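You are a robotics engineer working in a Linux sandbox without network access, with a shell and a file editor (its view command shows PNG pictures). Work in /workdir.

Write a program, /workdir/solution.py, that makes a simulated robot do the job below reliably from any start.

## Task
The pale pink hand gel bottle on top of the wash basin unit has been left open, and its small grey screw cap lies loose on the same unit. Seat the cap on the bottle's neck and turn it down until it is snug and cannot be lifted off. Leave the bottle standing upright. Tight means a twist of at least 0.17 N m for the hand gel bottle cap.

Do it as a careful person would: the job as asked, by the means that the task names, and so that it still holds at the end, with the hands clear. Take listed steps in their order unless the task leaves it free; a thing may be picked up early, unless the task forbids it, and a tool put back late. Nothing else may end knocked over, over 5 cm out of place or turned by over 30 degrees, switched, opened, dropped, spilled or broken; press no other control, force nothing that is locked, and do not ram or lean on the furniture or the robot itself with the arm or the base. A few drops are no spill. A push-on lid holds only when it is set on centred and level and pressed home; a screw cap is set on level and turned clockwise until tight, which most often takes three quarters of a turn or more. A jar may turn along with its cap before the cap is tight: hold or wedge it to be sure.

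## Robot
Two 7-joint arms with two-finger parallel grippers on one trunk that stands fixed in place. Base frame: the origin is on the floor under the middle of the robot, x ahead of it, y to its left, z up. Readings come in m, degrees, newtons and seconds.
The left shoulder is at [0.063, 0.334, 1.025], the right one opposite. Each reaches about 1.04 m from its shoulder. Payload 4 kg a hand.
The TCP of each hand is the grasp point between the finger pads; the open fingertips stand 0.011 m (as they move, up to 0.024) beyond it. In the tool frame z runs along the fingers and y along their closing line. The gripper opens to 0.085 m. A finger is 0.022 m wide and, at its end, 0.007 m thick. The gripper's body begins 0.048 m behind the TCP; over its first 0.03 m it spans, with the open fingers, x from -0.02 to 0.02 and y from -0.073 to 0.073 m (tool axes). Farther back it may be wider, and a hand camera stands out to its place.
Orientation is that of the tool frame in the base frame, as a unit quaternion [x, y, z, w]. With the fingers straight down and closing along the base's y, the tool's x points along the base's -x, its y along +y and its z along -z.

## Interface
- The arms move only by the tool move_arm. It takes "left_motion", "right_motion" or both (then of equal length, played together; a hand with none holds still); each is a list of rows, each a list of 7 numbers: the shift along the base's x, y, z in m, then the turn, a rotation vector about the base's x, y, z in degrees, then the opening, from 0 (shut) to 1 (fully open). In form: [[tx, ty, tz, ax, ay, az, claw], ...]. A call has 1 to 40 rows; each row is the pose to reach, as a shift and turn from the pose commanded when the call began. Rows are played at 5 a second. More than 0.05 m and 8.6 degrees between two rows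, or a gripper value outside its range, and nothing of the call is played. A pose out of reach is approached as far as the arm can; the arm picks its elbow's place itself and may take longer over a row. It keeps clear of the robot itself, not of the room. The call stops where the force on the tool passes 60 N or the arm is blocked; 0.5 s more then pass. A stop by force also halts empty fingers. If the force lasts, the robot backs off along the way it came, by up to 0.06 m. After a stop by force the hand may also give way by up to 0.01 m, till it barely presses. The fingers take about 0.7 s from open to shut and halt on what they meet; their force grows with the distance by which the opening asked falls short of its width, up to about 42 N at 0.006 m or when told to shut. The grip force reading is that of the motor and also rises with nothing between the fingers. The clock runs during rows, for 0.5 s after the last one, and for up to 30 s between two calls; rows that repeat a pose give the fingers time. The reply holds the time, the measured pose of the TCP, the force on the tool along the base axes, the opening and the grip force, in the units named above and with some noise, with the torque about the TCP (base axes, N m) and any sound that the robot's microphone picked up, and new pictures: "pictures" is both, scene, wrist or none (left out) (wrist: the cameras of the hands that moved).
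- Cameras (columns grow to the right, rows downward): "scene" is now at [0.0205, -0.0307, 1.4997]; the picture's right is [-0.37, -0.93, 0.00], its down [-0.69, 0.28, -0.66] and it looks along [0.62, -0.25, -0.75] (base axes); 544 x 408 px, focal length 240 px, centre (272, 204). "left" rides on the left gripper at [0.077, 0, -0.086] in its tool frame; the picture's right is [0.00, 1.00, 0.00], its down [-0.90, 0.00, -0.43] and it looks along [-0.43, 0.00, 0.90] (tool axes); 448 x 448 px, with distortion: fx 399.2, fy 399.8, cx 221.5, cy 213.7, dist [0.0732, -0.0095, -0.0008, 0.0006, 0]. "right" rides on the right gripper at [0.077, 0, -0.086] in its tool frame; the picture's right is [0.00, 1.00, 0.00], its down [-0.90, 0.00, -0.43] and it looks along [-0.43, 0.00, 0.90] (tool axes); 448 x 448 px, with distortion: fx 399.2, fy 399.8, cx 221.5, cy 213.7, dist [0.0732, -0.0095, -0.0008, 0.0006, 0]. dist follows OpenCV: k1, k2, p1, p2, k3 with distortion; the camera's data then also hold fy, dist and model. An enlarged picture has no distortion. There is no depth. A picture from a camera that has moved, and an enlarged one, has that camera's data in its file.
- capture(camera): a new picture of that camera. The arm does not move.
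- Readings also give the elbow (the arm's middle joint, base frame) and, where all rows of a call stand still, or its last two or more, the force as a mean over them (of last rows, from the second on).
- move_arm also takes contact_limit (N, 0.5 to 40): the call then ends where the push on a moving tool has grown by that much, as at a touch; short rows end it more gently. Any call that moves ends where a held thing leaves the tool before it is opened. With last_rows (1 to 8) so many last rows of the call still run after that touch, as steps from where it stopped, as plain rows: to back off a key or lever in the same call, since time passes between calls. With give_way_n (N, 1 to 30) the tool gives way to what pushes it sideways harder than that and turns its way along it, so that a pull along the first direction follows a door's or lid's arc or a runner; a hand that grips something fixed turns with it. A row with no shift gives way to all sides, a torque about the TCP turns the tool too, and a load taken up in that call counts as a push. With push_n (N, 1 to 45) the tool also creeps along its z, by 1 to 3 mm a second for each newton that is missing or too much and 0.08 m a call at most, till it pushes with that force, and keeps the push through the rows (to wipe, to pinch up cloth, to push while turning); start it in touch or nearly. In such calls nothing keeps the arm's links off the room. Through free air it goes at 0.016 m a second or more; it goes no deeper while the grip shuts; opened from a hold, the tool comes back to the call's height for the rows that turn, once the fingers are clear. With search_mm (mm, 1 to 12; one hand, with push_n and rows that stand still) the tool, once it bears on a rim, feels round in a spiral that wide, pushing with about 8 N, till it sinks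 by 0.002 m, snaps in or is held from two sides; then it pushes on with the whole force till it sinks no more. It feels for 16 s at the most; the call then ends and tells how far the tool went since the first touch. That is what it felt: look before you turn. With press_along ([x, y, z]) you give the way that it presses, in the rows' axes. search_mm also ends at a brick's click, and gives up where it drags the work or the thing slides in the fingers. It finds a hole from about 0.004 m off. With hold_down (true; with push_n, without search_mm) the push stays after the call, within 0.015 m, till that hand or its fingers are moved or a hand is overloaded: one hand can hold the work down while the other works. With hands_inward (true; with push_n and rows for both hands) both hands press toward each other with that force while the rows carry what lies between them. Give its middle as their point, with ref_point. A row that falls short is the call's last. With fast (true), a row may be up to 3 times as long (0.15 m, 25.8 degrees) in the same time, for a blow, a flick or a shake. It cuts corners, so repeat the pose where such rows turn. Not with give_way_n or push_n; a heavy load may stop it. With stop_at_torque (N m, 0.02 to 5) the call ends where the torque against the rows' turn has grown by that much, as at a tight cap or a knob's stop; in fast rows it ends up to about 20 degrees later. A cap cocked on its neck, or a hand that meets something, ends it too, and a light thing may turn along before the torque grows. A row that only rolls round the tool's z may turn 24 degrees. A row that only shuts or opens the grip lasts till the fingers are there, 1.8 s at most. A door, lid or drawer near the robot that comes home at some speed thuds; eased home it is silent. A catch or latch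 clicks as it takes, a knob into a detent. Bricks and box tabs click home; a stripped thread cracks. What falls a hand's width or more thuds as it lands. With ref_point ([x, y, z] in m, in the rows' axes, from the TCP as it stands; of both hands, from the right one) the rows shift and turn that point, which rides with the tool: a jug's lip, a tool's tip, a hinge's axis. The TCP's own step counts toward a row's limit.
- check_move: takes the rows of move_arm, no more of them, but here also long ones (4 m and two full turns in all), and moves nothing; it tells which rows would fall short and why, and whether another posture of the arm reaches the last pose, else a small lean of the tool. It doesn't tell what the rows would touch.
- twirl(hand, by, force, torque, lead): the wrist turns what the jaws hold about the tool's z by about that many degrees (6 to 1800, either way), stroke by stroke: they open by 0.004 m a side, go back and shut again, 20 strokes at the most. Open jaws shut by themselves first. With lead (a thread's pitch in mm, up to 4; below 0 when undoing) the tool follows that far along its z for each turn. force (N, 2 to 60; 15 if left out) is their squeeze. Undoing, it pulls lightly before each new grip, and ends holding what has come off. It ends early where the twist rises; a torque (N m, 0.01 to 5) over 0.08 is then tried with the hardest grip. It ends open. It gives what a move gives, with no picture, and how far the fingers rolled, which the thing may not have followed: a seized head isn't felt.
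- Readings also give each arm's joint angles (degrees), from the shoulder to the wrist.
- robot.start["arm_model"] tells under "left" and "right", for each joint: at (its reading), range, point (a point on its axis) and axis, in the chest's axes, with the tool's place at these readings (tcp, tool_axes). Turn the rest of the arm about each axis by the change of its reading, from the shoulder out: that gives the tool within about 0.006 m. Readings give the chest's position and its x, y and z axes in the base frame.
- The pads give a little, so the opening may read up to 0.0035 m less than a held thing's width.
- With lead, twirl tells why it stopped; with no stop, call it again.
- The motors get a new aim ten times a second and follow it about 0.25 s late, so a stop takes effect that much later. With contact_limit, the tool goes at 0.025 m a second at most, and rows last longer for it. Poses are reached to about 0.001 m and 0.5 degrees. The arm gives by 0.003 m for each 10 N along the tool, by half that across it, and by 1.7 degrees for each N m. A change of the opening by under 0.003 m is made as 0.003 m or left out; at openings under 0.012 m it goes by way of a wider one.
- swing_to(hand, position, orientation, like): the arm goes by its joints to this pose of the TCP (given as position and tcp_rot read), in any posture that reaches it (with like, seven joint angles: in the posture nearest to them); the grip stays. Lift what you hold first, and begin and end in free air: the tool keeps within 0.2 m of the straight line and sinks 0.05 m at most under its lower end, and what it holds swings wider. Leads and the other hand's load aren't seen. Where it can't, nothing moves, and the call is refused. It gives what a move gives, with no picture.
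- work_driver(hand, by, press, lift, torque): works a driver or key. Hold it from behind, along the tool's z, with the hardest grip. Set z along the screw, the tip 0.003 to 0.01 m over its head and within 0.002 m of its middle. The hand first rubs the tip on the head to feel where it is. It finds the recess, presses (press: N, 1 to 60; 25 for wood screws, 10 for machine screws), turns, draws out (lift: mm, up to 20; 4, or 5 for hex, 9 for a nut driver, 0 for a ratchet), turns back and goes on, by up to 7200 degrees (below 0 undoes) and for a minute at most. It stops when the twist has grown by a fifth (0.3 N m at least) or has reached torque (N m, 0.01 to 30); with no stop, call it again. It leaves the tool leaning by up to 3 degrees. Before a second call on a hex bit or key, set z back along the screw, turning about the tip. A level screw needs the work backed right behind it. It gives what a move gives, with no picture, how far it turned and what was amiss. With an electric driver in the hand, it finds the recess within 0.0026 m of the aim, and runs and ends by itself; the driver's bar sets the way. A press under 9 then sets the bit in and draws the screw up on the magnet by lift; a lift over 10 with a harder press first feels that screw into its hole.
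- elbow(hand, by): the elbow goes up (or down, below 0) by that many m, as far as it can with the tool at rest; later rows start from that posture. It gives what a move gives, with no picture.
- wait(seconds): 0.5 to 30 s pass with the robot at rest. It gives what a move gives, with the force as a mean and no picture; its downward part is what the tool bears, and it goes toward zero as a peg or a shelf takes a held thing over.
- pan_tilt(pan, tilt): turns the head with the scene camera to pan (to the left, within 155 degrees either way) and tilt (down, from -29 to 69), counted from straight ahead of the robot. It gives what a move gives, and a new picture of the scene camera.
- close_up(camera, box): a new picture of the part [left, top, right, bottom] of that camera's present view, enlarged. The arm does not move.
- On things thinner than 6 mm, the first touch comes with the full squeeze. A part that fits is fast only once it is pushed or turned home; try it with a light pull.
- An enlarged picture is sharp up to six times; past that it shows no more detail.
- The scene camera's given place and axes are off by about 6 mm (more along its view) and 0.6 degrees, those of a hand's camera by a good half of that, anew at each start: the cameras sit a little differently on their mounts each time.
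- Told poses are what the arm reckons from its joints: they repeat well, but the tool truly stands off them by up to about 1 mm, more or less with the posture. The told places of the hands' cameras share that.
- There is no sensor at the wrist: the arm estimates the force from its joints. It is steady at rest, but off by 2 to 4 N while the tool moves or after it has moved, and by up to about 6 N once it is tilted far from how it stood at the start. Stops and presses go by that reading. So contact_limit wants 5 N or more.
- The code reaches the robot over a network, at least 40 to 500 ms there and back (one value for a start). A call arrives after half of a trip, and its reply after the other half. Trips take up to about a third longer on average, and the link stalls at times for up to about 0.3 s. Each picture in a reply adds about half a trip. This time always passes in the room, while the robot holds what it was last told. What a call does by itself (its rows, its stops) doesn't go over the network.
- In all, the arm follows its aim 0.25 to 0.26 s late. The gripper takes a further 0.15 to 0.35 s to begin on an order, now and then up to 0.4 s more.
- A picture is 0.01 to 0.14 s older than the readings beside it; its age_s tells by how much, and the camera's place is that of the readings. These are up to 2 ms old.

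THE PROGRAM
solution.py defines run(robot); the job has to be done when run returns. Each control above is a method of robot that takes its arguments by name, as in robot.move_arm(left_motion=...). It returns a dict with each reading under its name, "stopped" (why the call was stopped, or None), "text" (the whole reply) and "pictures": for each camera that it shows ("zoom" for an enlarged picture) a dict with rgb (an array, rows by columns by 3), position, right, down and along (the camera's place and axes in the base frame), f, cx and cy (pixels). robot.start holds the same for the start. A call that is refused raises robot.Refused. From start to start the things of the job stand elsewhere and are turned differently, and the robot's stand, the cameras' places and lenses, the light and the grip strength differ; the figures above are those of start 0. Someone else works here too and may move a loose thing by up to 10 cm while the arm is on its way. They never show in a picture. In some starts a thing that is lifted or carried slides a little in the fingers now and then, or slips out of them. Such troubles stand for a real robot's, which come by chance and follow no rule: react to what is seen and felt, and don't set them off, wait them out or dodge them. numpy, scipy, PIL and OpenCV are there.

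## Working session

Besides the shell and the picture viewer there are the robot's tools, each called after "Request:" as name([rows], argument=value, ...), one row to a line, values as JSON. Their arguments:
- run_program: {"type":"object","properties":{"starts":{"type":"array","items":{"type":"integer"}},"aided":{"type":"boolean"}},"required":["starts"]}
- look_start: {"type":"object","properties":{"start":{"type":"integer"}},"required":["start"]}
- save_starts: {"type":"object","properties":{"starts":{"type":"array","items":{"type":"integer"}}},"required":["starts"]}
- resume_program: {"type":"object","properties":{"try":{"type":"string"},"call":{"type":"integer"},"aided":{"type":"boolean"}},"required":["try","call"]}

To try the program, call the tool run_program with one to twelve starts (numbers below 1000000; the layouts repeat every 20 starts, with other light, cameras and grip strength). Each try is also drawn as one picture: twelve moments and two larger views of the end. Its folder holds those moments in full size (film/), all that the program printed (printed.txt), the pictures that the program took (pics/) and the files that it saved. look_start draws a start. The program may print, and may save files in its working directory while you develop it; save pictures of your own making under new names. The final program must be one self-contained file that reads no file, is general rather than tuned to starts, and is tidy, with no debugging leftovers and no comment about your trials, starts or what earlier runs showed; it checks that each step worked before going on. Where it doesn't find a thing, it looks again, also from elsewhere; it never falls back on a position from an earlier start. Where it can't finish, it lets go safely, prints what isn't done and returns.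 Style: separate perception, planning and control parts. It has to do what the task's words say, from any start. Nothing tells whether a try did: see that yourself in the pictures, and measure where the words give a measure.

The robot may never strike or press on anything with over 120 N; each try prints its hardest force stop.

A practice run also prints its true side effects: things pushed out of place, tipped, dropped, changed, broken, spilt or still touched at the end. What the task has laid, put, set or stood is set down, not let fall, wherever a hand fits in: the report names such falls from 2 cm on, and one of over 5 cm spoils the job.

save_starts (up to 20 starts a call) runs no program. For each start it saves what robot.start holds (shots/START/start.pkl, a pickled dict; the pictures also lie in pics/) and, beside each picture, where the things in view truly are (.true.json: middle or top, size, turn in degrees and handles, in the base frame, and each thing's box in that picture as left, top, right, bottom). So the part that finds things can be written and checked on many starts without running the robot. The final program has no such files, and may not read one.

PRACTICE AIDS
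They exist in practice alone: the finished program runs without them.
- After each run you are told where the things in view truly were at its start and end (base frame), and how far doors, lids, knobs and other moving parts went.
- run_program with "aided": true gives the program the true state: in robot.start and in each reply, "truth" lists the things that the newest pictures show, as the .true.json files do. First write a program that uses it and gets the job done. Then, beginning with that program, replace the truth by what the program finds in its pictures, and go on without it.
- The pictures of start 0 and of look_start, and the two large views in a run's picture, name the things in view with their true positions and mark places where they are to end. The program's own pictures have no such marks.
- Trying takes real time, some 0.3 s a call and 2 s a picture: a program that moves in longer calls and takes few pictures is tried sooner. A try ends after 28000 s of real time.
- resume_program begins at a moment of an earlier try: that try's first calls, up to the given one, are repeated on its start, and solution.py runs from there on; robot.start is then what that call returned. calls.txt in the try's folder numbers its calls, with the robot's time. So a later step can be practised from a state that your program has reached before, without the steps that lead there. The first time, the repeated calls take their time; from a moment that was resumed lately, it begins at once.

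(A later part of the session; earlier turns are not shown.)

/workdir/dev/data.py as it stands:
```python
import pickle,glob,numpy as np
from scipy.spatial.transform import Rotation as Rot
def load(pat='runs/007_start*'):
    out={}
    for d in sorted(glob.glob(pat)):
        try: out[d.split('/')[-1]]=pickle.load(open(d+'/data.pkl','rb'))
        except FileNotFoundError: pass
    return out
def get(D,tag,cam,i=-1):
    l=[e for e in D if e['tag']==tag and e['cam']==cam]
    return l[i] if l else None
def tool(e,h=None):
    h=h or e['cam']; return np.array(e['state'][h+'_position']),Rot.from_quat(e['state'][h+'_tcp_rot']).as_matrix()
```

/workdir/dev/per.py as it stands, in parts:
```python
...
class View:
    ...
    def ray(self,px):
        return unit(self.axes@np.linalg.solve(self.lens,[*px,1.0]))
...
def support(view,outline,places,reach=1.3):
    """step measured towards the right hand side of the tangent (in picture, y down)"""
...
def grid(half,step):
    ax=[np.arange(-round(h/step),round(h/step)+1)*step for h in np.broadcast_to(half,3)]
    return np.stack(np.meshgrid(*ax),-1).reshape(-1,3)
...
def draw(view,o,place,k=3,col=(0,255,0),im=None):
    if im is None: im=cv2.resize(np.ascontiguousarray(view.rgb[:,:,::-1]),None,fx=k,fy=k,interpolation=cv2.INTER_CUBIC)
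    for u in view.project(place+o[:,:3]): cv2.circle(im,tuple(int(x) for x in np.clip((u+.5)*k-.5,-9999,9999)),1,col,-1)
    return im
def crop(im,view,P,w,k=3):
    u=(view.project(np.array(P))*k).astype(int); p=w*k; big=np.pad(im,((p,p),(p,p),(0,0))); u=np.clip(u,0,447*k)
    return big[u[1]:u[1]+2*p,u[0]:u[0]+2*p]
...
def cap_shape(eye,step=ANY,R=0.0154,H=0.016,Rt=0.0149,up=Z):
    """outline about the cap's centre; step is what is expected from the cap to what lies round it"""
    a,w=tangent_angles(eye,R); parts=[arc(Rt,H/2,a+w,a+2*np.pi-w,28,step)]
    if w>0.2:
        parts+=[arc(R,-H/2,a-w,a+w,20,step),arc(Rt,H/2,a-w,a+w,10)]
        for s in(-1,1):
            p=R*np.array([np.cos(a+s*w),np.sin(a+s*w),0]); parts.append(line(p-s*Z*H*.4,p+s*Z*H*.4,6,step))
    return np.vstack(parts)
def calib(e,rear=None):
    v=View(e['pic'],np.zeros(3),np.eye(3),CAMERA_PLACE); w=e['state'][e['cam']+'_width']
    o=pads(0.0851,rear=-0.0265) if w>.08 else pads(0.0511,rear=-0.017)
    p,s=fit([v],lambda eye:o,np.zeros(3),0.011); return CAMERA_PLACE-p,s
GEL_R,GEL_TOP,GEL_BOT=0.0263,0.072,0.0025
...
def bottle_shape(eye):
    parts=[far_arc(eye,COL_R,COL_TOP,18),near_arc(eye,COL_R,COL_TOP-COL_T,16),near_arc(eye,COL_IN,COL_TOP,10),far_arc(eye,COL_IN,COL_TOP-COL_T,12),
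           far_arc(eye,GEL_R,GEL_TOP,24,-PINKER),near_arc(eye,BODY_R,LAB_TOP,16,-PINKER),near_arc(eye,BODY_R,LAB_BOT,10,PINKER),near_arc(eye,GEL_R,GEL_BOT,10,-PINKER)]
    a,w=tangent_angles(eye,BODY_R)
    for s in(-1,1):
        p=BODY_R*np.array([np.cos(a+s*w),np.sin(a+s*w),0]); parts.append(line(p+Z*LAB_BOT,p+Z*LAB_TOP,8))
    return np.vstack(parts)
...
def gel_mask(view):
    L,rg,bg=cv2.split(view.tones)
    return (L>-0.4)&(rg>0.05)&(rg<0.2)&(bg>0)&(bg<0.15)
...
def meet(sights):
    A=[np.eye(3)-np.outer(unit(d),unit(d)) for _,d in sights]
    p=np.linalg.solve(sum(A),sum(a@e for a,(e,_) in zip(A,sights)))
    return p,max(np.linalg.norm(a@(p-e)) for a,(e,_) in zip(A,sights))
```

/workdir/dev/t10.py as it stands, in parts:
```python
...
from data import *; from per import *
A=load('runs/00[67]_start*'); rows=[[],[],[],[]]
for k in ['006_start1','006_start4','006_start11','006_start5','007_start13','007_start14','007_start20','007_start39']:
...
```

View /workdir/dev/m.png

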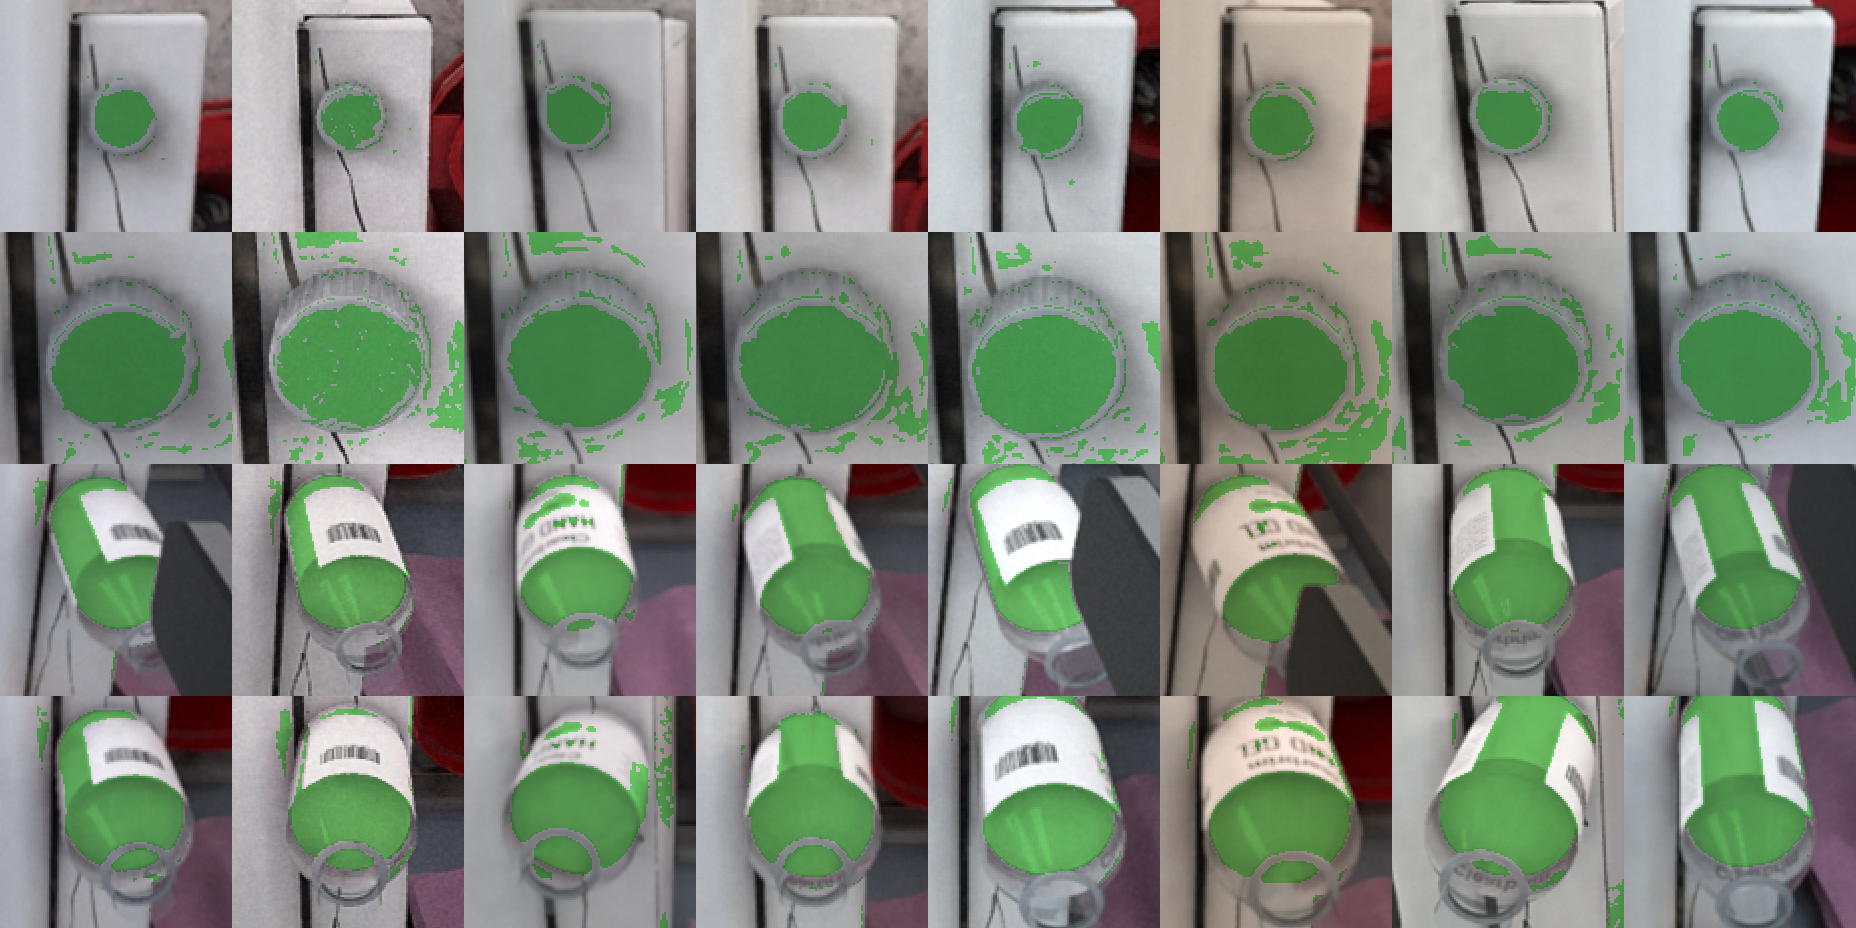

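```bash
cd /workdir; cat >> dev/per.py <<'EOF'
def fit2(views,shape,places,step,fine=0.0001,free=(1,1,1)):
    while True:
        middle=places.mean(0); score=0
        for v in views:
            o=shape(v.eye-middle); reach=max(1.3,0.6*step*v.lens[0,0]/np.linalg.norm(v.eye-middle))
            score=score+np.concatenate([support(v,o,c,reach).mean(1) for c in np.array_split(places,len(places)//4000+1)])/len(views)
        best=places[score.argmax()]
        if step<=fine*1.5: return best,float(score.max())
        places,step=best+grid(2*step*np.array(free),step/2),step/2
def filled(mask):
    out=np.zeros(mask.shape,np.uint8)
    cv2.drawContours(out,cv2.findContours(mask.astype(np.uint8),cv2.RETR_EXTERNAL,cv2.CHAIN_APPROX_NONE)[0],-1,1,cv2.FILLED); return out
def cap_mask(view):
    L,rg,bg=cv2.split(cv2.GaussianBlur(view.tones,(0,0),0.9))
    slope=np.hypot(cv2.Sobel(L,cv2.CV_32F,1,0),cv2.Sobel(L,cv2.CV_32F,0,1))/8
    flat=max(0.006,2.2*np.quantile(slope,0.25))
    return (slope<flat)&(L>-0.75)&(L<-0.15)&(abs(rg+0.02)<0.05)&(abs(bg-0.02)<0.05)
def discs(view,mask,tolerance):
    mask=cv2.morphologyEx(mask.astype(np.uint8),cv2.MORPH_OPEN,np.ones((2,2)),anchor=(0,0)) if 0 else mask.astype(np.uint8)
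    mask=cv2.medianBlur(mask,5)
    mask=cv2.morphologyEx(mask,cv2.MORPH_OPEN,cv2.getStructuringElement(cv2.MORPH_ELLIPSE,(11,11)))
    out=[]
    for c in cv2.findContours(mask,cv2.RETR_EXTERNAL,cv2.CHAIN_APPROX_NONE)[0]:
        rays=np.column_stack([c[:,0],np.ones(len(c))])@np.linalg.inv(view.lens).T@view.axes.T
        if len(c)<40 or rays[:,2].max()>-0.2: continue
        q=rays[:,:2]/-rays[:,2:]; w=np.ones(len(q))
        for _ in range(5):
            s=np.linalg.lstsq(np.column_stack([2*q,np.ones(len(q))])*w[:,None],(q*q).sum(1)*w,rcond=None)[0]
            r=np.sqrt(s[2]+s[:2]@s[:2]); e=np.linalg.norm(q-s[:2],axis=1)/r-1; w=1/np.sqrt(1+(e/0.03)**2)
        if np.mean(abs(e))<tolerance: out.append((np.r_[s[:2],-1],r,np.mean(abs(e))))
    return out
def find_bottle(views):
    room=[cv2.distanceTransform(cv2.medianBlur(gel_mask(v).astype(np.uint8),5),cv2.DIST_L2,5) for v in views]
    i=np.argmax([r.max() for r in room]); v=views[i]; _,rad,_,px=cv2.minMaxLoc(room[i])
    far=GEL_R*v.lens[0,0]/rad; ray=v.ray(px)
    line_=v.eye+np.outer(np.arange(0.55*far,1.15*far,0.003),ray)-Z*GEL_TOP
    places=(line_[:,None]+grid([0.012,0.012,0],0.002)).reshape(-1,3)
    p,s=fit2(views,bottle_shape,places,0.002); return p,s,np.linalg.norm(p+Z*GEL_TOP-v.eye)/far
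EOF
cat > dev/t9.py <<'EOF'
import sys,time; sys.path.insert(0,'dev')
from data import *; from per import *
np.set_printoptions(suppress=True,precision=1,linewidth=220)
A=load('runs/00[67]_start*'); E=[]
for k,D in A.items():
    m=calib(get(D,'near','right',0))[0]; out=[]; S=[]; V=[]
    for tag in('survey','survey2','above','near'):
        e=get(D,tag,'right',0)
        v=View(e['pic'],*tool(e),m); c=np.array(e['truth']['cap']['centre'])+[0,0,.008]; h=v.eye[2]-c[2]; V.append(v)
        ds=discs(v,cap_mask(v),0.08); good=[d for d in ds if np.linalg.norm(v.eye+d[0]*h-c)<0.012]
        if good: d=good[0]; S.append((v.eye,d[0])); out.append(f"{len(ds)}:r{d[1]*h*1000:.1f},e{d[2]*100:.0f}")
        else: out.append(f'{len(ds)}:MISS')
    p,g=meet(S); q,s=fit2(V[2:],cap_shape,p-[0,0,.008]+grid([.002,.002,.004],.001),.001); q1,s1=fit2(V[3:],cap_shape,p-[0,0,.008]+grid([.002,.002,.004],.001),.001)
    t=time.time(); b,sb,ratio=find_bottle(V[:2]); bt=np.array(e['truth']['bottle']['centre']); bt[2]=.828
    row=np.r_[p-c,q+[0,0,.008]-c,q1+[0,0,.008]-c,b-bt]*1000; E.append(row)
    print(k[2:].replace('_start','.'),*out,row,round(s,2),round(s1,2),round(sb,2),round(ratio,2),round(time.time()-t,1))
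print(np.mean(E,0),np.std(E,0))
EOF
python dev/t9.py
```

```text
6.1 1:r11.8,e4 2:r12.0,e4 1:r12.3,e4 1:r13.0,e3 [-1.5  0.9  4.7 -1.1  0.4  3.9 -1.2 -0.1  4.  -0.1  2.3  0.8] 0.57 0.59 0.54 0.75 1.2
6.10 1:r11.5,e4 1:r12.2,e5 1:r12.5,e5 1:r13.1,e4 [ 0.2 -0.1 -0.2 -0.7 -0.4  1.6 -0.8 -0.5  1.8 -1.2 -0.2  2.6] 0.65 0.67 0.62 0.67 1.1
6.11 1:r11.5,e6 1:r11.8,e4 1:r12.2,e3 1:r13.0,e3 [-1.4 -1.3  2.  -0.6 -1.   1.9 -0.5 -0.6  1.5 -0.8 -2.3 -0.6] 0.53 0.59 0.59 0.65 1.2
6.19 1:r11.7,e5 2:r11.7,e5 1:r12.2,e4 1:r13.1,e4 [ 0.8 -1.3  2.4  0.3 -1.1  3.5  1.6 -1.1  1.  -0.5 -1.8  3.3] 0.55 0.56 0.6 0.75 1.0
6.2 1:r12.8,e3 1:r12.1,e4 1:r12.4,e3 1:r13.3,e3 [ 1.  -1.4 -2.  -0.9 -0.9  2.  -1.2 -0.7  2.5 -1.4 -2.8  3.2] 0.6 0.61 0.66 0.64 1.2
6.3 1:r11.5,e4 1:r12.0,e4 1:r12.5,e4 1:r13.1,e2 [-1.1 -1.2  0.8 -1.  -0.7  2.7 -0.4 -0.7  1.3 -2.4 -0.9  1.2] 0.59 0.63 0.6 0.7 1.1
6.4 1:r12.5,e5 1:r12.5,e5 1:r12.8,e3 1:r13.2,e4 [-0.8  0.4  1.6 -1.4 -0.2  3.1 -1.  -0.4  2.3 -1.5  0.4  1.5] 0.63 0.64 0.66 0.71 1.0
6.5 1:r11.6,e4 1:r11.9,e5 1:r12.3,e3 1:r13.1,e3 [ 0.9 -0.5 -0.9 -1.4 -0.4  3.1 -0.8 -0.4  2.4 -0.9 -0.7  3.9] 0.56 0.57 0.59 0.66 0.8
6.6 1:r11.7,e3 1:r12.0,e3 1:r12.4,e3 1:r13.3,e3 [-0.5  0.3  1.  -1.3  0.4  2.5 -1.2  0.3  2.4 -0.  -0.7  0.7] 0.53 0.55 0.62 0.72 1.0
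6.7 1:r12.2,e4 1:r12.1,e4 1:r12.3,e3 2:r13.3,e3 [-0.4  0.5  1.7 -1.4  0.1  2.9 -1.9  0.1  3.8 -1.2  0.5  3. ] 0.61 0.59 0.65 0.68 1.0
6.8 1:r11.5,e5 1:r11.6,e5 1:r12.3,e3 1:r13.3,e3 [-2.1 -0.8  2.2 -2.2 -0.7  1.7 -2.7 -0.5  2.7 -3.  -0.2  1.7] 0.54 0.57 0.56 0.74 1.0
6.9 1:r12.1,e3 1:r11.9,e5 1:r12.5,e3 1:r13.4,e3 [ 0.1  0.5  2.5 -1.2  0.2  4.2 -1.5  0.2  4.6 -0.   0.5  2.3] 0.57 0.6 0.67 0.72 1.1
7.12 1:r11.8,e4 1:r12.1,e3 2:r12.3,e3 2:r13.1,e3 [-0.5 -2.2  0.1 -0.5 -1.7  0.8 -1.1 -1.2  2.4 -2.2 -1.5  1.9] 0.61 0.63 0.67 0.69 0.9
7.13 1:r11.9,e3 1:r12.6,e6 1:r12.6,e3 1:r13.4,e3 [-0.7 -0.2  3.2 -0.3  0.   4.7  1.2  0.   3.   0.9  0.5  0.1] 0.56 0.56 0.61 0.74 0.9
7.14 1:r11.5,e4 1:r11.8,e4 2:r12.3,e6 1:r13.2,e3 [ 2.   0.1 -0.  -0.5 -0.1  4.1  1.   0.2  1.9  1.3 -0.3  1.1] 0.55 0.57 0.56 0.61 1.0
7.15 1:r11.2,e4 1:r12.2,e5 1:r12.3,e4 1:r13.0,e3 [-0.3  0.3  2.2  0.4 -0.1  2.5  1.1 -0.1  1.3 -2.2 -0.1  2.7] 0.58 0.61 0.65 0.66 1.8
7.16 1:r11.1,e4 1:r11.8,e4 1:r12.5,e4 2:r12.7,e3 [ 0.1 -1.4 -1.1 -0.1 -1.4  0.7  0.3 -1.2  0.5 -2.7 -2.3  1.8] 0.57 0.59 0.58 0.64 1.2
7.17 1:r12.1,e3 1:r11.9,e4 2:r12.7,e4 1:r12.9,e3 [  1.5  -1.2  -2.3  -0.7  -0.7   3.3   0.3  -0.6   1.7 -96.7  49.3 104.6] 0.6 0.61 0.28 0.6 1.8
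7.18 2:r11.9,e6 1:r11.7,e4 1:r11.9,e5 1:r12.9,e4 [ 0.1 -1.6 -0.5 -0.6 -1.5  1.2 -1.6 -1.1  2.9 -2.7 -1.5  3.9] 0.59 0.58 0.53 0.62 1.5
7.20 1:r11.6,e4 1:r12.1,e5 2:r12.6,e5 1:r13.0,e4 [-0.9  1.2  1.  -2.7  1.   4.1 -1.   0.6  1.8 -2.3  1.1  1.7] 0.59 0.59 0.6 0.74 0.8
7.21 1:r11.3,e5 1:r12.0,e5 2:r12.3,e3 1:r13.1,e4 [-0.5 -0.3 -0.5 -1.3 -0.1  3.5 -0.7  0.2  2.4 -0.2  0.3 -0.8] 0.6 0.61 0.61 0.72 1.5
7.22 1:r11.5,e4 1:r12.1,e4 1:r12.4,e3 1:r13.3,e3 [-0.5 -2.2 -0.7 -1.2 -1.3  2.3 -1.1 -1.   2.2 -2.6 -2.2  1.1] 0.62 0.63 0.7 0.68 1.1
7.28 1:r12.1,e2 1:r12.1,e6 1:r12.4,e4 1:r13.1,e3 [-0.6 -0.1 -0.  -1.9 -0.   2.6 -1.6  0.4  1.9 -1.4 -0.3  0.5] 0.62 0.6 0.64 0.69 1.4
7.39 1:r11.3,e4 1:r12.3,e6 1:r12.5,e6 2:r13.0,e4 [-1.   1.3  2.1 -1.   0.5  2.1 -1.3  0.3  2.7 -2.   0.3  2. ] 0.57 0.59 0.61 0.78 1.1
[-0.2 -0.4  0.8 -1.  -0.4  2.7 -0.7 -0.3  2.3 -5.2  1.6  6. ] [ 0.9  1.   1.7  0.7  0.7  1.1  1.   0.6  0.9 19.1 10.  20.6]
```

```bash
cd /workdir; cat > dev/t10.py <<'EOF'
import sys; sys.path.insert(0,'dev')
from data import *; from per import *
A=load('runs/00[67]_start*'); row=[]
for k,tag in [('007_start17','survey'),('007_start17','survey2'),('007_start14','survey2'),('007_start18','survey2')]:
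    D=A[k]; m=calib(get(D,'near','right',0))[0]
    e=get(D,tag,'right',0); v=View(e['pic'],*tool(e),m)
    im=v.rgb[:,:,::-1].copy(); mk=gel_mask(v); im[mk]=im[mk]*np.array([.5,1,.5]); row.append(im)
    room=cv2.distanceTransform(cv2.medianBlur(mk.astype(np.uint8),5),cv2.DIST_L2,5); _,rad,_,px=cv2.minMaxLoc(room); cv2.circle(im,px,int(rad),(255,0,0),1); print(rad,px,v.tones[px[1],px[0]])
cv2.imwrite('dev/m.png',np.hstack(row))
EOF
python dev/t10.py
```

```text
23.368995666503906 (447, 280) [-0.35689402  0.05853629  0.02673817]
20.9844970703125 (196, 258) [-0.07662773  0.10833549  0.04338598]
20.393798828125 (266, 238) [-0.10255766  0.12020135  0.05459428]
20.393798828125 (257, 251) [-0.11737537  0.12915611  0.05066156]
```

View /workdir/dev/m.png

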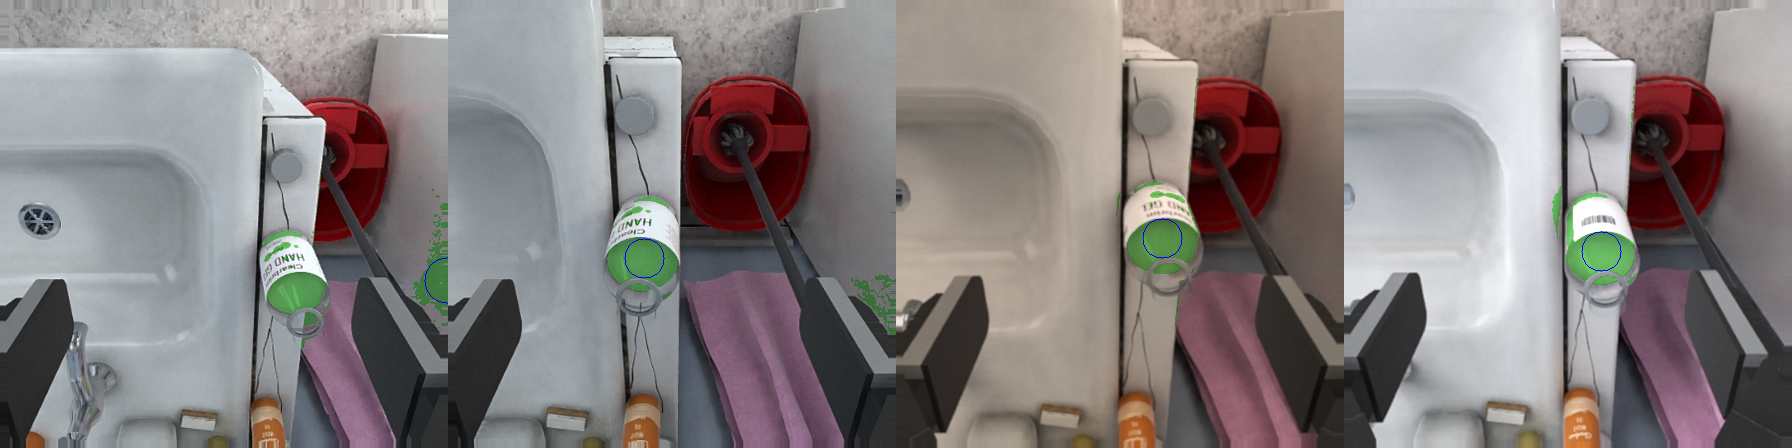

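```bash
cd /workdir; cat > dev/t11.py <<'EOF'
import sys,time; sys.path.insert(0,'dev')
from data import *; from per import *
np.set_printoptions(suppress=True,precision=1,linewidth=250)
A=load(); E=[]; F=[]; ims=[]
for k,D in A.items():
    m=calib(get(D,'pre','left'))[0]; row=[]
    for tag in('pre','pre2','hold','high'):
        e=get(D,tag,'left'); v=View(e['pic'],*tool(e),m); bt=np.array(e['truth']['bottle']['centre'])-[0,0,.0665]
        if tag=='pre': b,s=fit2([v],bottle_shape,bt+[.02,-.01,.002]+grid([.11,.11,0],.002),.002)
        else: b,s=fit2([v],bottle_shape,bt+[.002,-.001,.002]+grid([.008,.005,.006],.001),.001)
        row+=[*(b-bt)*1000,s*10]
    E.append(row); print(k[4:],np.array(row),end=' '); row=[]; db=b-bt
    for tag in('high','hover','down','tight','free'):
        e=get(D,tag,'left'); v=View(e['pic'],*tool(e),m); c=np.array(e['truth']['cap']['centre'])
        p,s=fit2([v],cap_shape,c+[.001,-.001,.002]+grid([.005,.004,.008],.0005),.0005); row+=[*(p-c-db)*1000,s*10]
        if len(ims)<15: ims.append(crop(draw(v,bottle_shape(v.eye-b),b,1,(255,0,0),draw(v,cap_shape(v.eye-p),p,1)),v,c-[0,0,.01],170,1))
    F.append(row); print(np.array(row))
for G in(E,F): print(np.mean(G,0)); print(np.std(G,0))
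cv2.imwrite('dev/m.png',np.vstack([np.hstack(ims[i:i+5]) for i in range(0,15,5)]))
EOF
python dev/t11.py
```

```text
start12 [ 0.7 -0.4  0.9  6.2 -0.6 -0.2  0.5  6.3 -0.9 -0.5 -0.1  4.9 -0.3  0.  -0.2  4.9] [-3.4 -0.2 -4.4  3.7  1.  -1.   0.2  6.7  1.4 -0.4  0.   6.6  0.3  0.  -0.4  7.7 -0.1  0.  -0.4  6.9]
start13 [-0.8 -0.4 -0.4  6.6 -0.5 -0.6 -0.5  6.4 -0.5  0.  -0.5  5.2 -1.4  0.6 -0.6  5.3] [ 6.7 -1.4 -0.9  3.   4.1 -1.1 -1.8  4.8  2.6 -0.3 -0.8  7.   2.6 -0.1 -0.9  7.4  2.1 -0.1 -0.9  7.1]
start14 [-0.1  0.4  1.9  6.2 -0.6  0.5  1.5  6.3 -1.   0.4  0.   5.4 -1.1  0.3  0.   5.3] [ 5.9 -1.5 -1.1  2.9  2.1 -0.8 -6.2  3.6  1.2 -0.3 -0.4  7.   1.2  0.  -0.4  7.6  0.5 -0.3 -0.4  6.9]
start15 [ 0.4 -0.5  0.4  6.7 -0.6 -0.8  0.8  6.7 -0.8 -0.3 -0.1  5.2 -1.  -0.4 -0.3  5.6] [-3.5  0.9 -2.2  4.   1.7  0.8  0.3  7.3  2.5  0.1 -0.9  7.4  1.6  0.3 -0.6  7.8  1.4  0.3 -0.7  7.3]
start16 [-0.5  0.8 -0.1  6.2 -0.6 -1.1  0.5  6.2 -0.9 -0.4 -0.2  5.1 -0.9 -0.5 -0.2  5.3] [-1.1  3.1 -5.2  3.5  0.7 -0.1 -6.2  4.1  1.5 -0.4 -0.4  7.   1.  -0.4 -0.2  7.7  1.3 -0.1 -0.6  7. ]
start17 [ 0.2  0.5 -0.1  6.4 -0.5  0.5  0.6  6.3 -0.4  0.4 -0.4  5.1 -0.1 -0.1 -0.5  5. ] [-2.2 -0.7 -4.4  3.7  1.   0.  -1.9  4.5  1.4  0.  -0.6  7.   1.1 -0.1 -0.5  7.3  1.5  0.  -0.6  6.6]
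start18 [ 0.5  0.4  0.5  6.5 -0.2  0.   0.6  6.5 -0.4 -0.3 -0.5  5.4 -1.   0.1 -0.5  5.5] [ 1.4 -0.3 -0.1  6.2  1.1 -0.1  0.4  7.1  1.9 -0.3 -0.6  6.7  0.8  0.  -0.3  7.5  0.6 -0.6  0.   7.1]
start20 [-1.1 -1.5  0.3  5.8 -1.8 -1.3  0.6  5.6 -1.5 -1.3 -0.5  4.6 -1.5 -1.  -0.4  4.5] [ 1.4  0.1  0.4  6.7  1.  -0.4 -0.2  6.6  1.9 -0.3 -0.9  6.8  0.5 -0.1 -0.6  7.6  0.9 -0.5 -0.7  7. ]
start21 [ 2.   0.6  0.9  6.7  0.2  1.4  0.9  6.5  0.6  0.5 -0.2  5.1  0.8  0.8 -0.2  5.3] [-0.8 -3.3 -5.4  3.7  5.9 -0.1 -1.2  4.9  1.7  0.  -0.5  7.1  0.4 -0.1  0.   4.8  0.4 -0.1 -0.4  7.2]
start22 [ 0.8 -0.3  0.8  6.3 -0.1 -0.3  0.4  6.4 -1.  -0.5  0.1  5.1 -1.   0.1 -0.2  5.4] [-1.7 -2.5 -2.9  4.2  2.5 -0.5 -0.5  6.9  1.4 -0.3 -0.6  7.   1.4 -1.  -0.5  7.5  1.1 -1.  -0.1  7.2]
start28 [-0.4  0.1  0.6  6.4 -0.6  0.   0.4  6.5 -1.5  0.  -0.1  5.  -0.5 -0.5 -0.4  5. ] [ 1.4 -0.1 -0.4  2.7  2.3  0.3 -3.1  3.8  1.3 -0.6 -0.1  6.9  0.1  0.3 -0.4  7.5  0.4  0.3 -0.3  6.8]
start39 [-0.9  1.   1.   5.7  0.1 -0.3  0.8  5.8 -1.5  0.3  0.5  4.8 -1.5  0.6  0.2  5. ] [-1.6 -2.1 -5.2  4.2  6.5 -0.3 -1.2  5.3  1.5 -0.5  0.   6.7  1.6 -0.1 -0.6  7.6  1.6 -0.3 -0.5  6.8]
[ 0.1  0.1  0.5  6.3 -0.5 -0.2  0.6  6.3 -0.8 -0.1 -0.2  5.1 -0.8  0.  -0.3  5.2]
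[0.8 0.7 0.6 0.3 0.5 0.7 0.4 0.3 0.6 0.5 0.3 0.2 0.6 0.5 0.2 0.3]
[ 0.2 -0.7 -2.7  4.   2.5 -0.3 -1.8  5.5  1.7 -0.3 -0.5  6.9  1.1 -0.1 -0.4  7.3  1.  -0.2 -0.5  7. ]
[3.2 1.6 2.1 1.2 1.9 0.5 2.2 1.3 0.4 0.2 0.3 0.2 0.7 0.3 0.2 0.8 0.6 0.3 0.3 0.2]
```

View /workdir/dev/m.png

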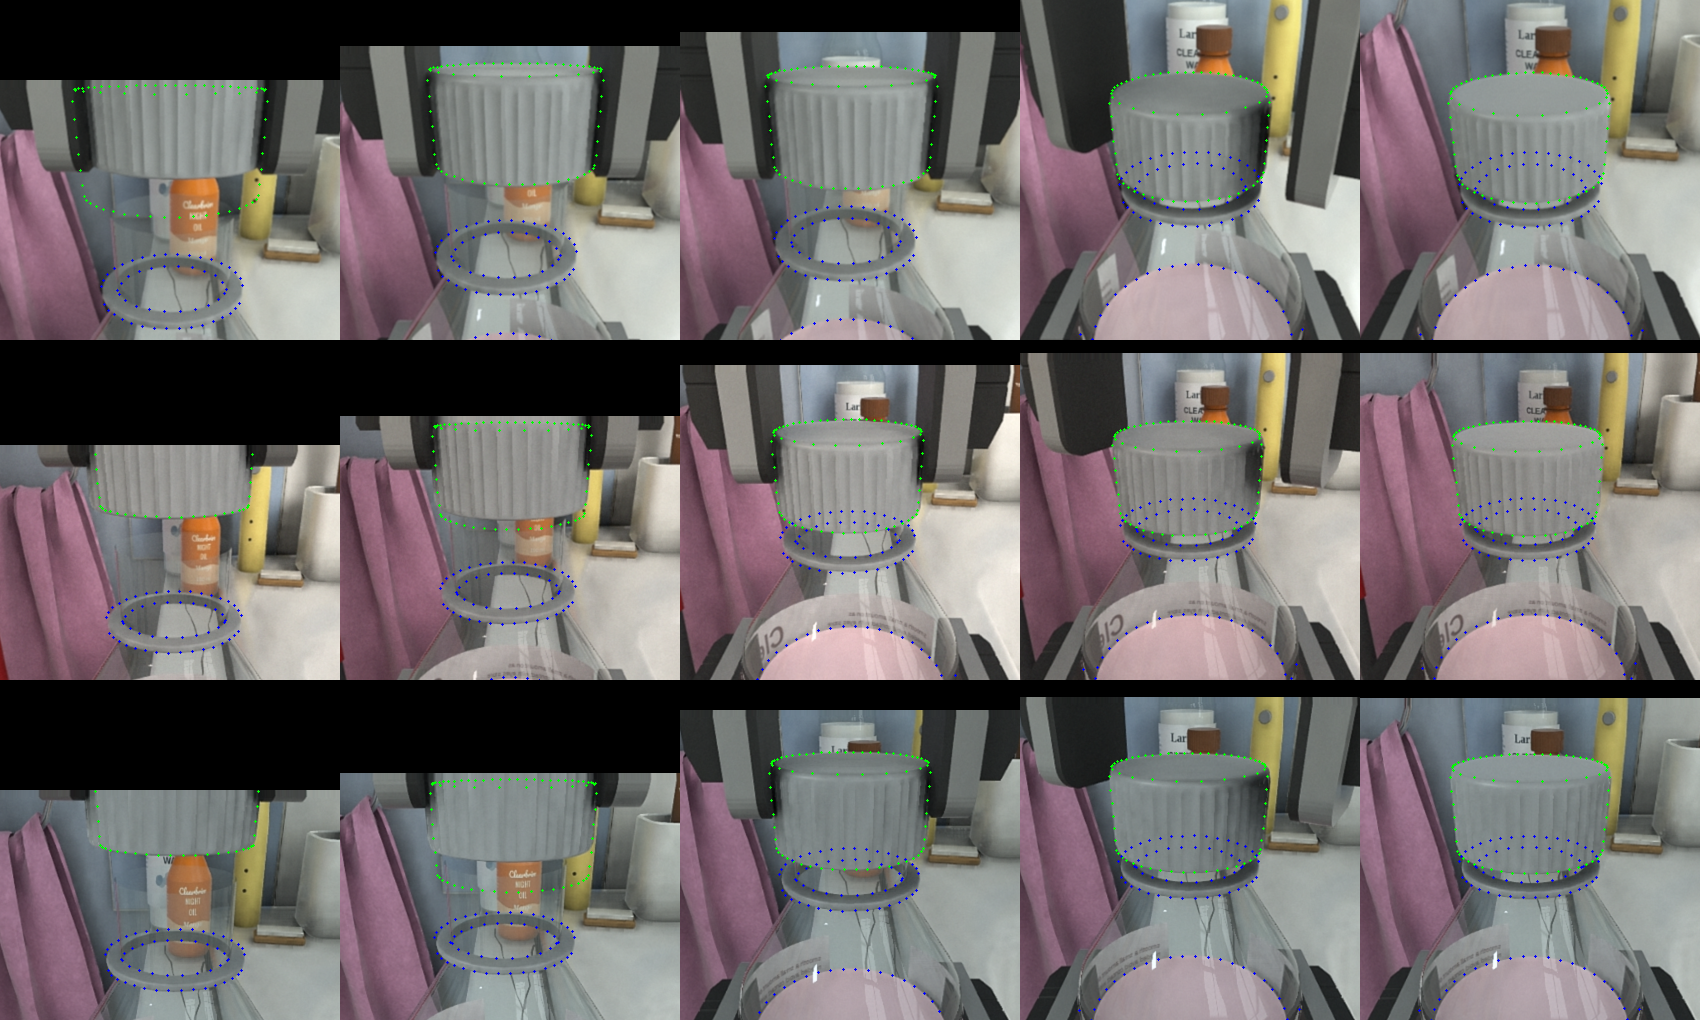

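```bash
cd /workdir; cat > dev/t12.py <<'EOF'
import sys,time; sys.path.insert(0,'dev')
from data import *; from per import *; import per
np.set_printoptions(suppress=True,precision=2,linewidth=250)
A=load(); M=pickle.load(open('/tmp/M.pkl','rb')); V={}
for tag,cam,name in(('down','left','cap'),('free','left','cap'),('wait','right','cap'),('hover','right','cap'),('pre','left','bottle'),('pre2','left','bottle'),('high','left','bottle')):
    for k,D in A.items():
        e=get(D,tag,cam); c=np.array(e['truth'][name]['centre'])-[0,0,.0665*(name=='bottle')]
        V.setdefault((name,tag),[]).append((View(e['pic'],*tool(e),M[k][cam]),c))
def ev(name,shape):
    out=[]
    for (n,tag),L in V.items():
        if n!=name: continue
        r=[fit2([v],shape,c+grid(.003,.00075),.00075) for v,c in L]; d=np.array([p-c for (p,s),(v,c) in zip(r,L)])*1000
        out.append(f"{tag} {np.mean([s for p,s in r]):.3f} x{d[:,0].mean():.1f}±{d[:,0].std():.1f} z{d[:,2].mean():.1f}±{d[:,2].std():.1f}")
    return ' | '.join(out)
for R,Rt,H in((.0154,.0149,.016),(.0152,.0147,.016),(.0152,.0147,.0157),(.0152,.015,.0157),(.0152,.0144,.016),(.015,.0147,.0157),(.0152,.0147,.0154)):
    print(R,Rt,H,ev('cap',lambda eye:cap_shape(eye,R=R,Rt=Rt,H=H)))
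base={k:getattr(per,k) for k in 'GEL_R GEL_TOP GEL_BOT BODY_R LAB_BOT LAB_TOP COL_R COL_IN COL_TOP COL_T'.split()}
def sc():
    return np.mean([fit2([v],bottle_shape,c+grid(.002,.001),.001,.0002)[1] for (n,t),L in V.items() if n=='bottle' for v,c in L])
best=sc()
for rnd in range(2):
  for k in base:
    for d in(-.0002,.0002):
        while True:
            setattr(per,k,getattr(per,k)+d); s=sc()
            if s>best+.0003: best=s
            else: setattr(per,k,getattr(per,k)-d); break
  print({k:round(getattr(per,k),4) for k in base},best,ev('bottle',bottle_shape))
EOF
time python dev/t12.py
```

```text
0.0154 0.0149 0.016 down 0.693 x0.9±0.6 z-0.8±0.5 | free 0.701 x0.2±0.6 z-0.7±0.4 | wait 0.661 x1.4±0.6 z-1.4±0.9 | hover 0.723 x1.2±0.9 z-0.7±0.7
0.0152 0.0147 0.016 down 0.694 x0.4±0.6 z-0.7±0.5 | free 0.688 x-1.1±1.3 z-0.4±0.4 | wait 0.662 x0.5±0.7 z-0.1±1.0 | hover 0.724 x0.2±0.8 z0.6±0.8
0.0152 0.0147 0.0157 down 0.693 x-0.6±0.6 z-0.4±0.4 | free 0.705 x-1.0±0.6 z-0.3±0.4 | wait 0.662 x0.1±0.7 z0.5±0.8 | hover 0.723 x0.1±0.8 z0.9±0.8
0.0152 0.015 0.0157 down 0.672 x-0.1±0.6 z-0.5±0.4 | free 0.706 x-0.8±0.5 z-0.5±0.4 | wait 0.647 x1.2±1.0 z-1.2±1.0 | hover 0.706 x0.8±0.9 z-0.4±0.9
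0.0152 0.0144 0.016 down 0.694 x-0.1±0.6 z-0.5±0.5 | free 0.683 x-1.9±1.4 z-0.2±0.4 | wait 0.662 x-0.1±0.6 z0.9±0.9 | hover 0.726 x-0.2±0.5 z1.2±0.6
0.015 0.0147 0.0157 down 0.683 x-0.8±0.7 z-0.4±0.4 | free 0.695 x-1.6±0.6 z-0.2±0.4 | wait 0.655 x-0.0±0.8 z0.6±1.0 | hover 0.715 x-0.2±0.9 z1.2±0.6
0.0152 0.0147 0.0154 down 0.688 x-1.1±0.6 z-0.2±0.4 | free 0.712 x-1.7±0.5 z-0.1±0.3 | wait 0.662 x-0.0±0.7 z0.8±0.9 | hover 0.723 x-0.2±0.6 z1.4±0.6
{'GEL_R': 0.0263, 'GEL_TOP': 0.072, 'GEL_BOT': 0.0025, 'BODY_R': 0.0288, 'LAB_BOT': 0.0173, 'LAB_TOP': 0.0829, 'COL_R': 0.015, 'COL_IN': 0.0116, 'COL_TOP': 0.1168, 'COL_T': 0.0017} 0.6093927496795399 pre 0.652 x-0.2±0.9 z0.8±0.6 | pre2 0.655 x-0.4±0.6 z0.8±0.4 | high 0.524 x0.0±0.6 z-0.6±0.3
{'GEL_R': 0.0263, 'GEL_TOP': 0.072, 'GEL_BOT': 0.0025, 'BODY_R': 0.0288, 'LAB_BOT': 0.0179, 'LAB_TOP': 0.0829, 'COL_R': 0.015, 'COL_IN': 0.0116, 'COL_TOP': 0.1168, 'COL_T': 0.0017} 0.6107936501998847 pre 0.653 x-0.5±0.9 z0.8±0.6 | pre2 0.657 x-0.7±0.5 z0.8±0.5 | high 0.525 x-0.0±0.5 z-0.5±0.2
real	1m18.293s
user	1m18.388s
sys	0m0.304s
```

```bash
cd /workdir; head -c 1500 runs/007_start12/calls.txt; echo; ls runs/007_start12/pics | head -8; cat runs/007_start12/pics/$(ls runs/007_start12/pics | grep json | sed -n 6p) | head -c 700; echo; cat runs/007_start12/printed.txt | head -20; python - <<'EOF'
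import sys; sys.path.insert(0,'dev')
from data import *; from per import *; import per
per.BODY_R,per.LAB_BOT,per.LAB_TOP,per.COL_IN,per.COL_TOP=.0288,.0176,.0829,.0116,.1168
np.set_printoptions(suppress=True,precision=1,linewidth=250)
for k,D in load().items():
    m,s0=calib(get(D,'pre','left')); out=[round(s0,2),round(calib(get(D,'near','right'))[1],2)]
    for tag in('park','end'):
        e=get(D,tag,'left'); v=View(e['pic'],*tool(e),m); bt=np.array(e['truth']['bottle']['centre'])-[0,0,.0665]
        b,s=fit2([v],bottle_shape,bt+[.02,-.01,.002]+grid([.11,.11,0],.002),.002); out+=[(b-bt)*1000,round(s,2)]
        P=bt+grid([.11,.11,0],.002); P=P[np.linalg.norm(P-bt,axis=1)>.05]; out.append(round(fit2([v],bottle_shape,P,.002)[1],2))
    print(k,*out)
EOF
```

```text
1 1.9 s move_arm
2 4.2 s swing_to
3 12.3 s swing_to
4 14.2 s move_arm
5 17.2 s move_arm
6 18.6 s move_arm
7 20.8 s move_arm
8 22.1 s move_arm
9 23.5 s move_arm
10 25.7 s move_arm
11 26.6 s move_arm
12 28.2 s move_arm
13 29.2 s move_arm
14 30.3 s move_arm
15 33.0 s move_arm
16 34.8 s move_arm
17 35.9 s move_arm
18 37.5 s move_arm
19 39.8 s move_arm
20 40.7 s move_arm
21 42.2 s move_arm
22 43.2 s move_arm
23 45.3 s move_arm
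24 47.6 s move_arm
25 47.8 s capture
26 48.8 s move_arm
27 49.0 s capture
28 50.8 s move_arm
29 51.0 s capture
30 55.1 s move_arm
31 55.2 s capture
32 74.5 s twirl
33 74.7 s capture
34 76.4 s move_arm
35 77.7 s move_arm
36 78.9 s move_arm
37 80.2 s move_arm
38 81.5 s move_arm
39 82.7 s move_arm
40 84.0 s move_arm
41 85.3 s move_arm
42 86.3 s move_arm
43 88.3 s move_arm
44 88.4 s capture
45 89.4 s move_arm
46 90.8 s move_arm
47 91.9 s move_arm
48 93.4 s move_arm
49 95.4 s move_arm

000_left.json
000_left.png
000_right.json
000_right.png
000_scene.json
000_scene.png
001_right.json
001_right.png
{"position": [0.0245, 0.009, 1.4978], "right": [0.1118, -0.9937, 0.0], "down": [-0.7584, -0.0853, -0.6462], "along": [0.6421, 0.0723, -0.7632], "f": 277.5, "cx": 272.0, "cy": 204.0, "age_s": 0.037}
007_start12 0.64 0.89 [ 0.6 -1.5  0.9] 0.6 0.49 [ 0.1 -0.9  0.1] 0.62 0.31
007_start13 0.76 0.89 [-3.5 -1.4 -1.2] 0.63 0.52 [-0.3  0.6 -1.6] 0.62 0.37
007_start14 0.68 0.89 [0.  0.3 2. ] 0.68 0.49 [-0.4  0.8  0.4] 0.63 0.34
007_start15 0.84 0.89 [-0.3  0.4 -0.9] 0.59 0.47 [ 0.   0.6 -0.5] 0.63 0.35
007_start16 0.75 0.89 [-0.9  0.7 -0.1] 0.67 0.54 [ 0.2 -0.1 -1.7] 0.61 0.33
007_start17 0.86 0.9 [-0.  -0.2 -0.1] 0.62 0.5 [ 0.2  0.7 -0.9] 0.6 0.33
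007_start18 0.78 0.88 [ 1.4 -0.3  0.8] 0.66 0.44 [ 0.1 -0.5 -0.4] 0.63 0.33
007_start20 0.57 0.9 [-2.  -2.9  0.1] 0.55 0.46 [-0.8 -1.8 -0.8] 0.55 0.34
007_start21 0.74 0.9 [1.5 0.6 0.1] 0.67 0.51 [ 2.1  1.1 -1.8] 0.63 0.4
007_start22 0.69 0.9 [-2.   0.6  0.5] 0.59 0.49 [ 0.2  0.1 -0.4] 0.62 0.35
007_start28 0.55 0.91 [-0.8 -1.1 -0.2] 0.63 0.51 [-0.4 -0.3 -0.5] 0.62 0.38
007_start39 0.76 0.89 [-2.4  3.4  2.4] 0.54 0.46 [-0.9  0.9  0.5] 0.56 0.35
```

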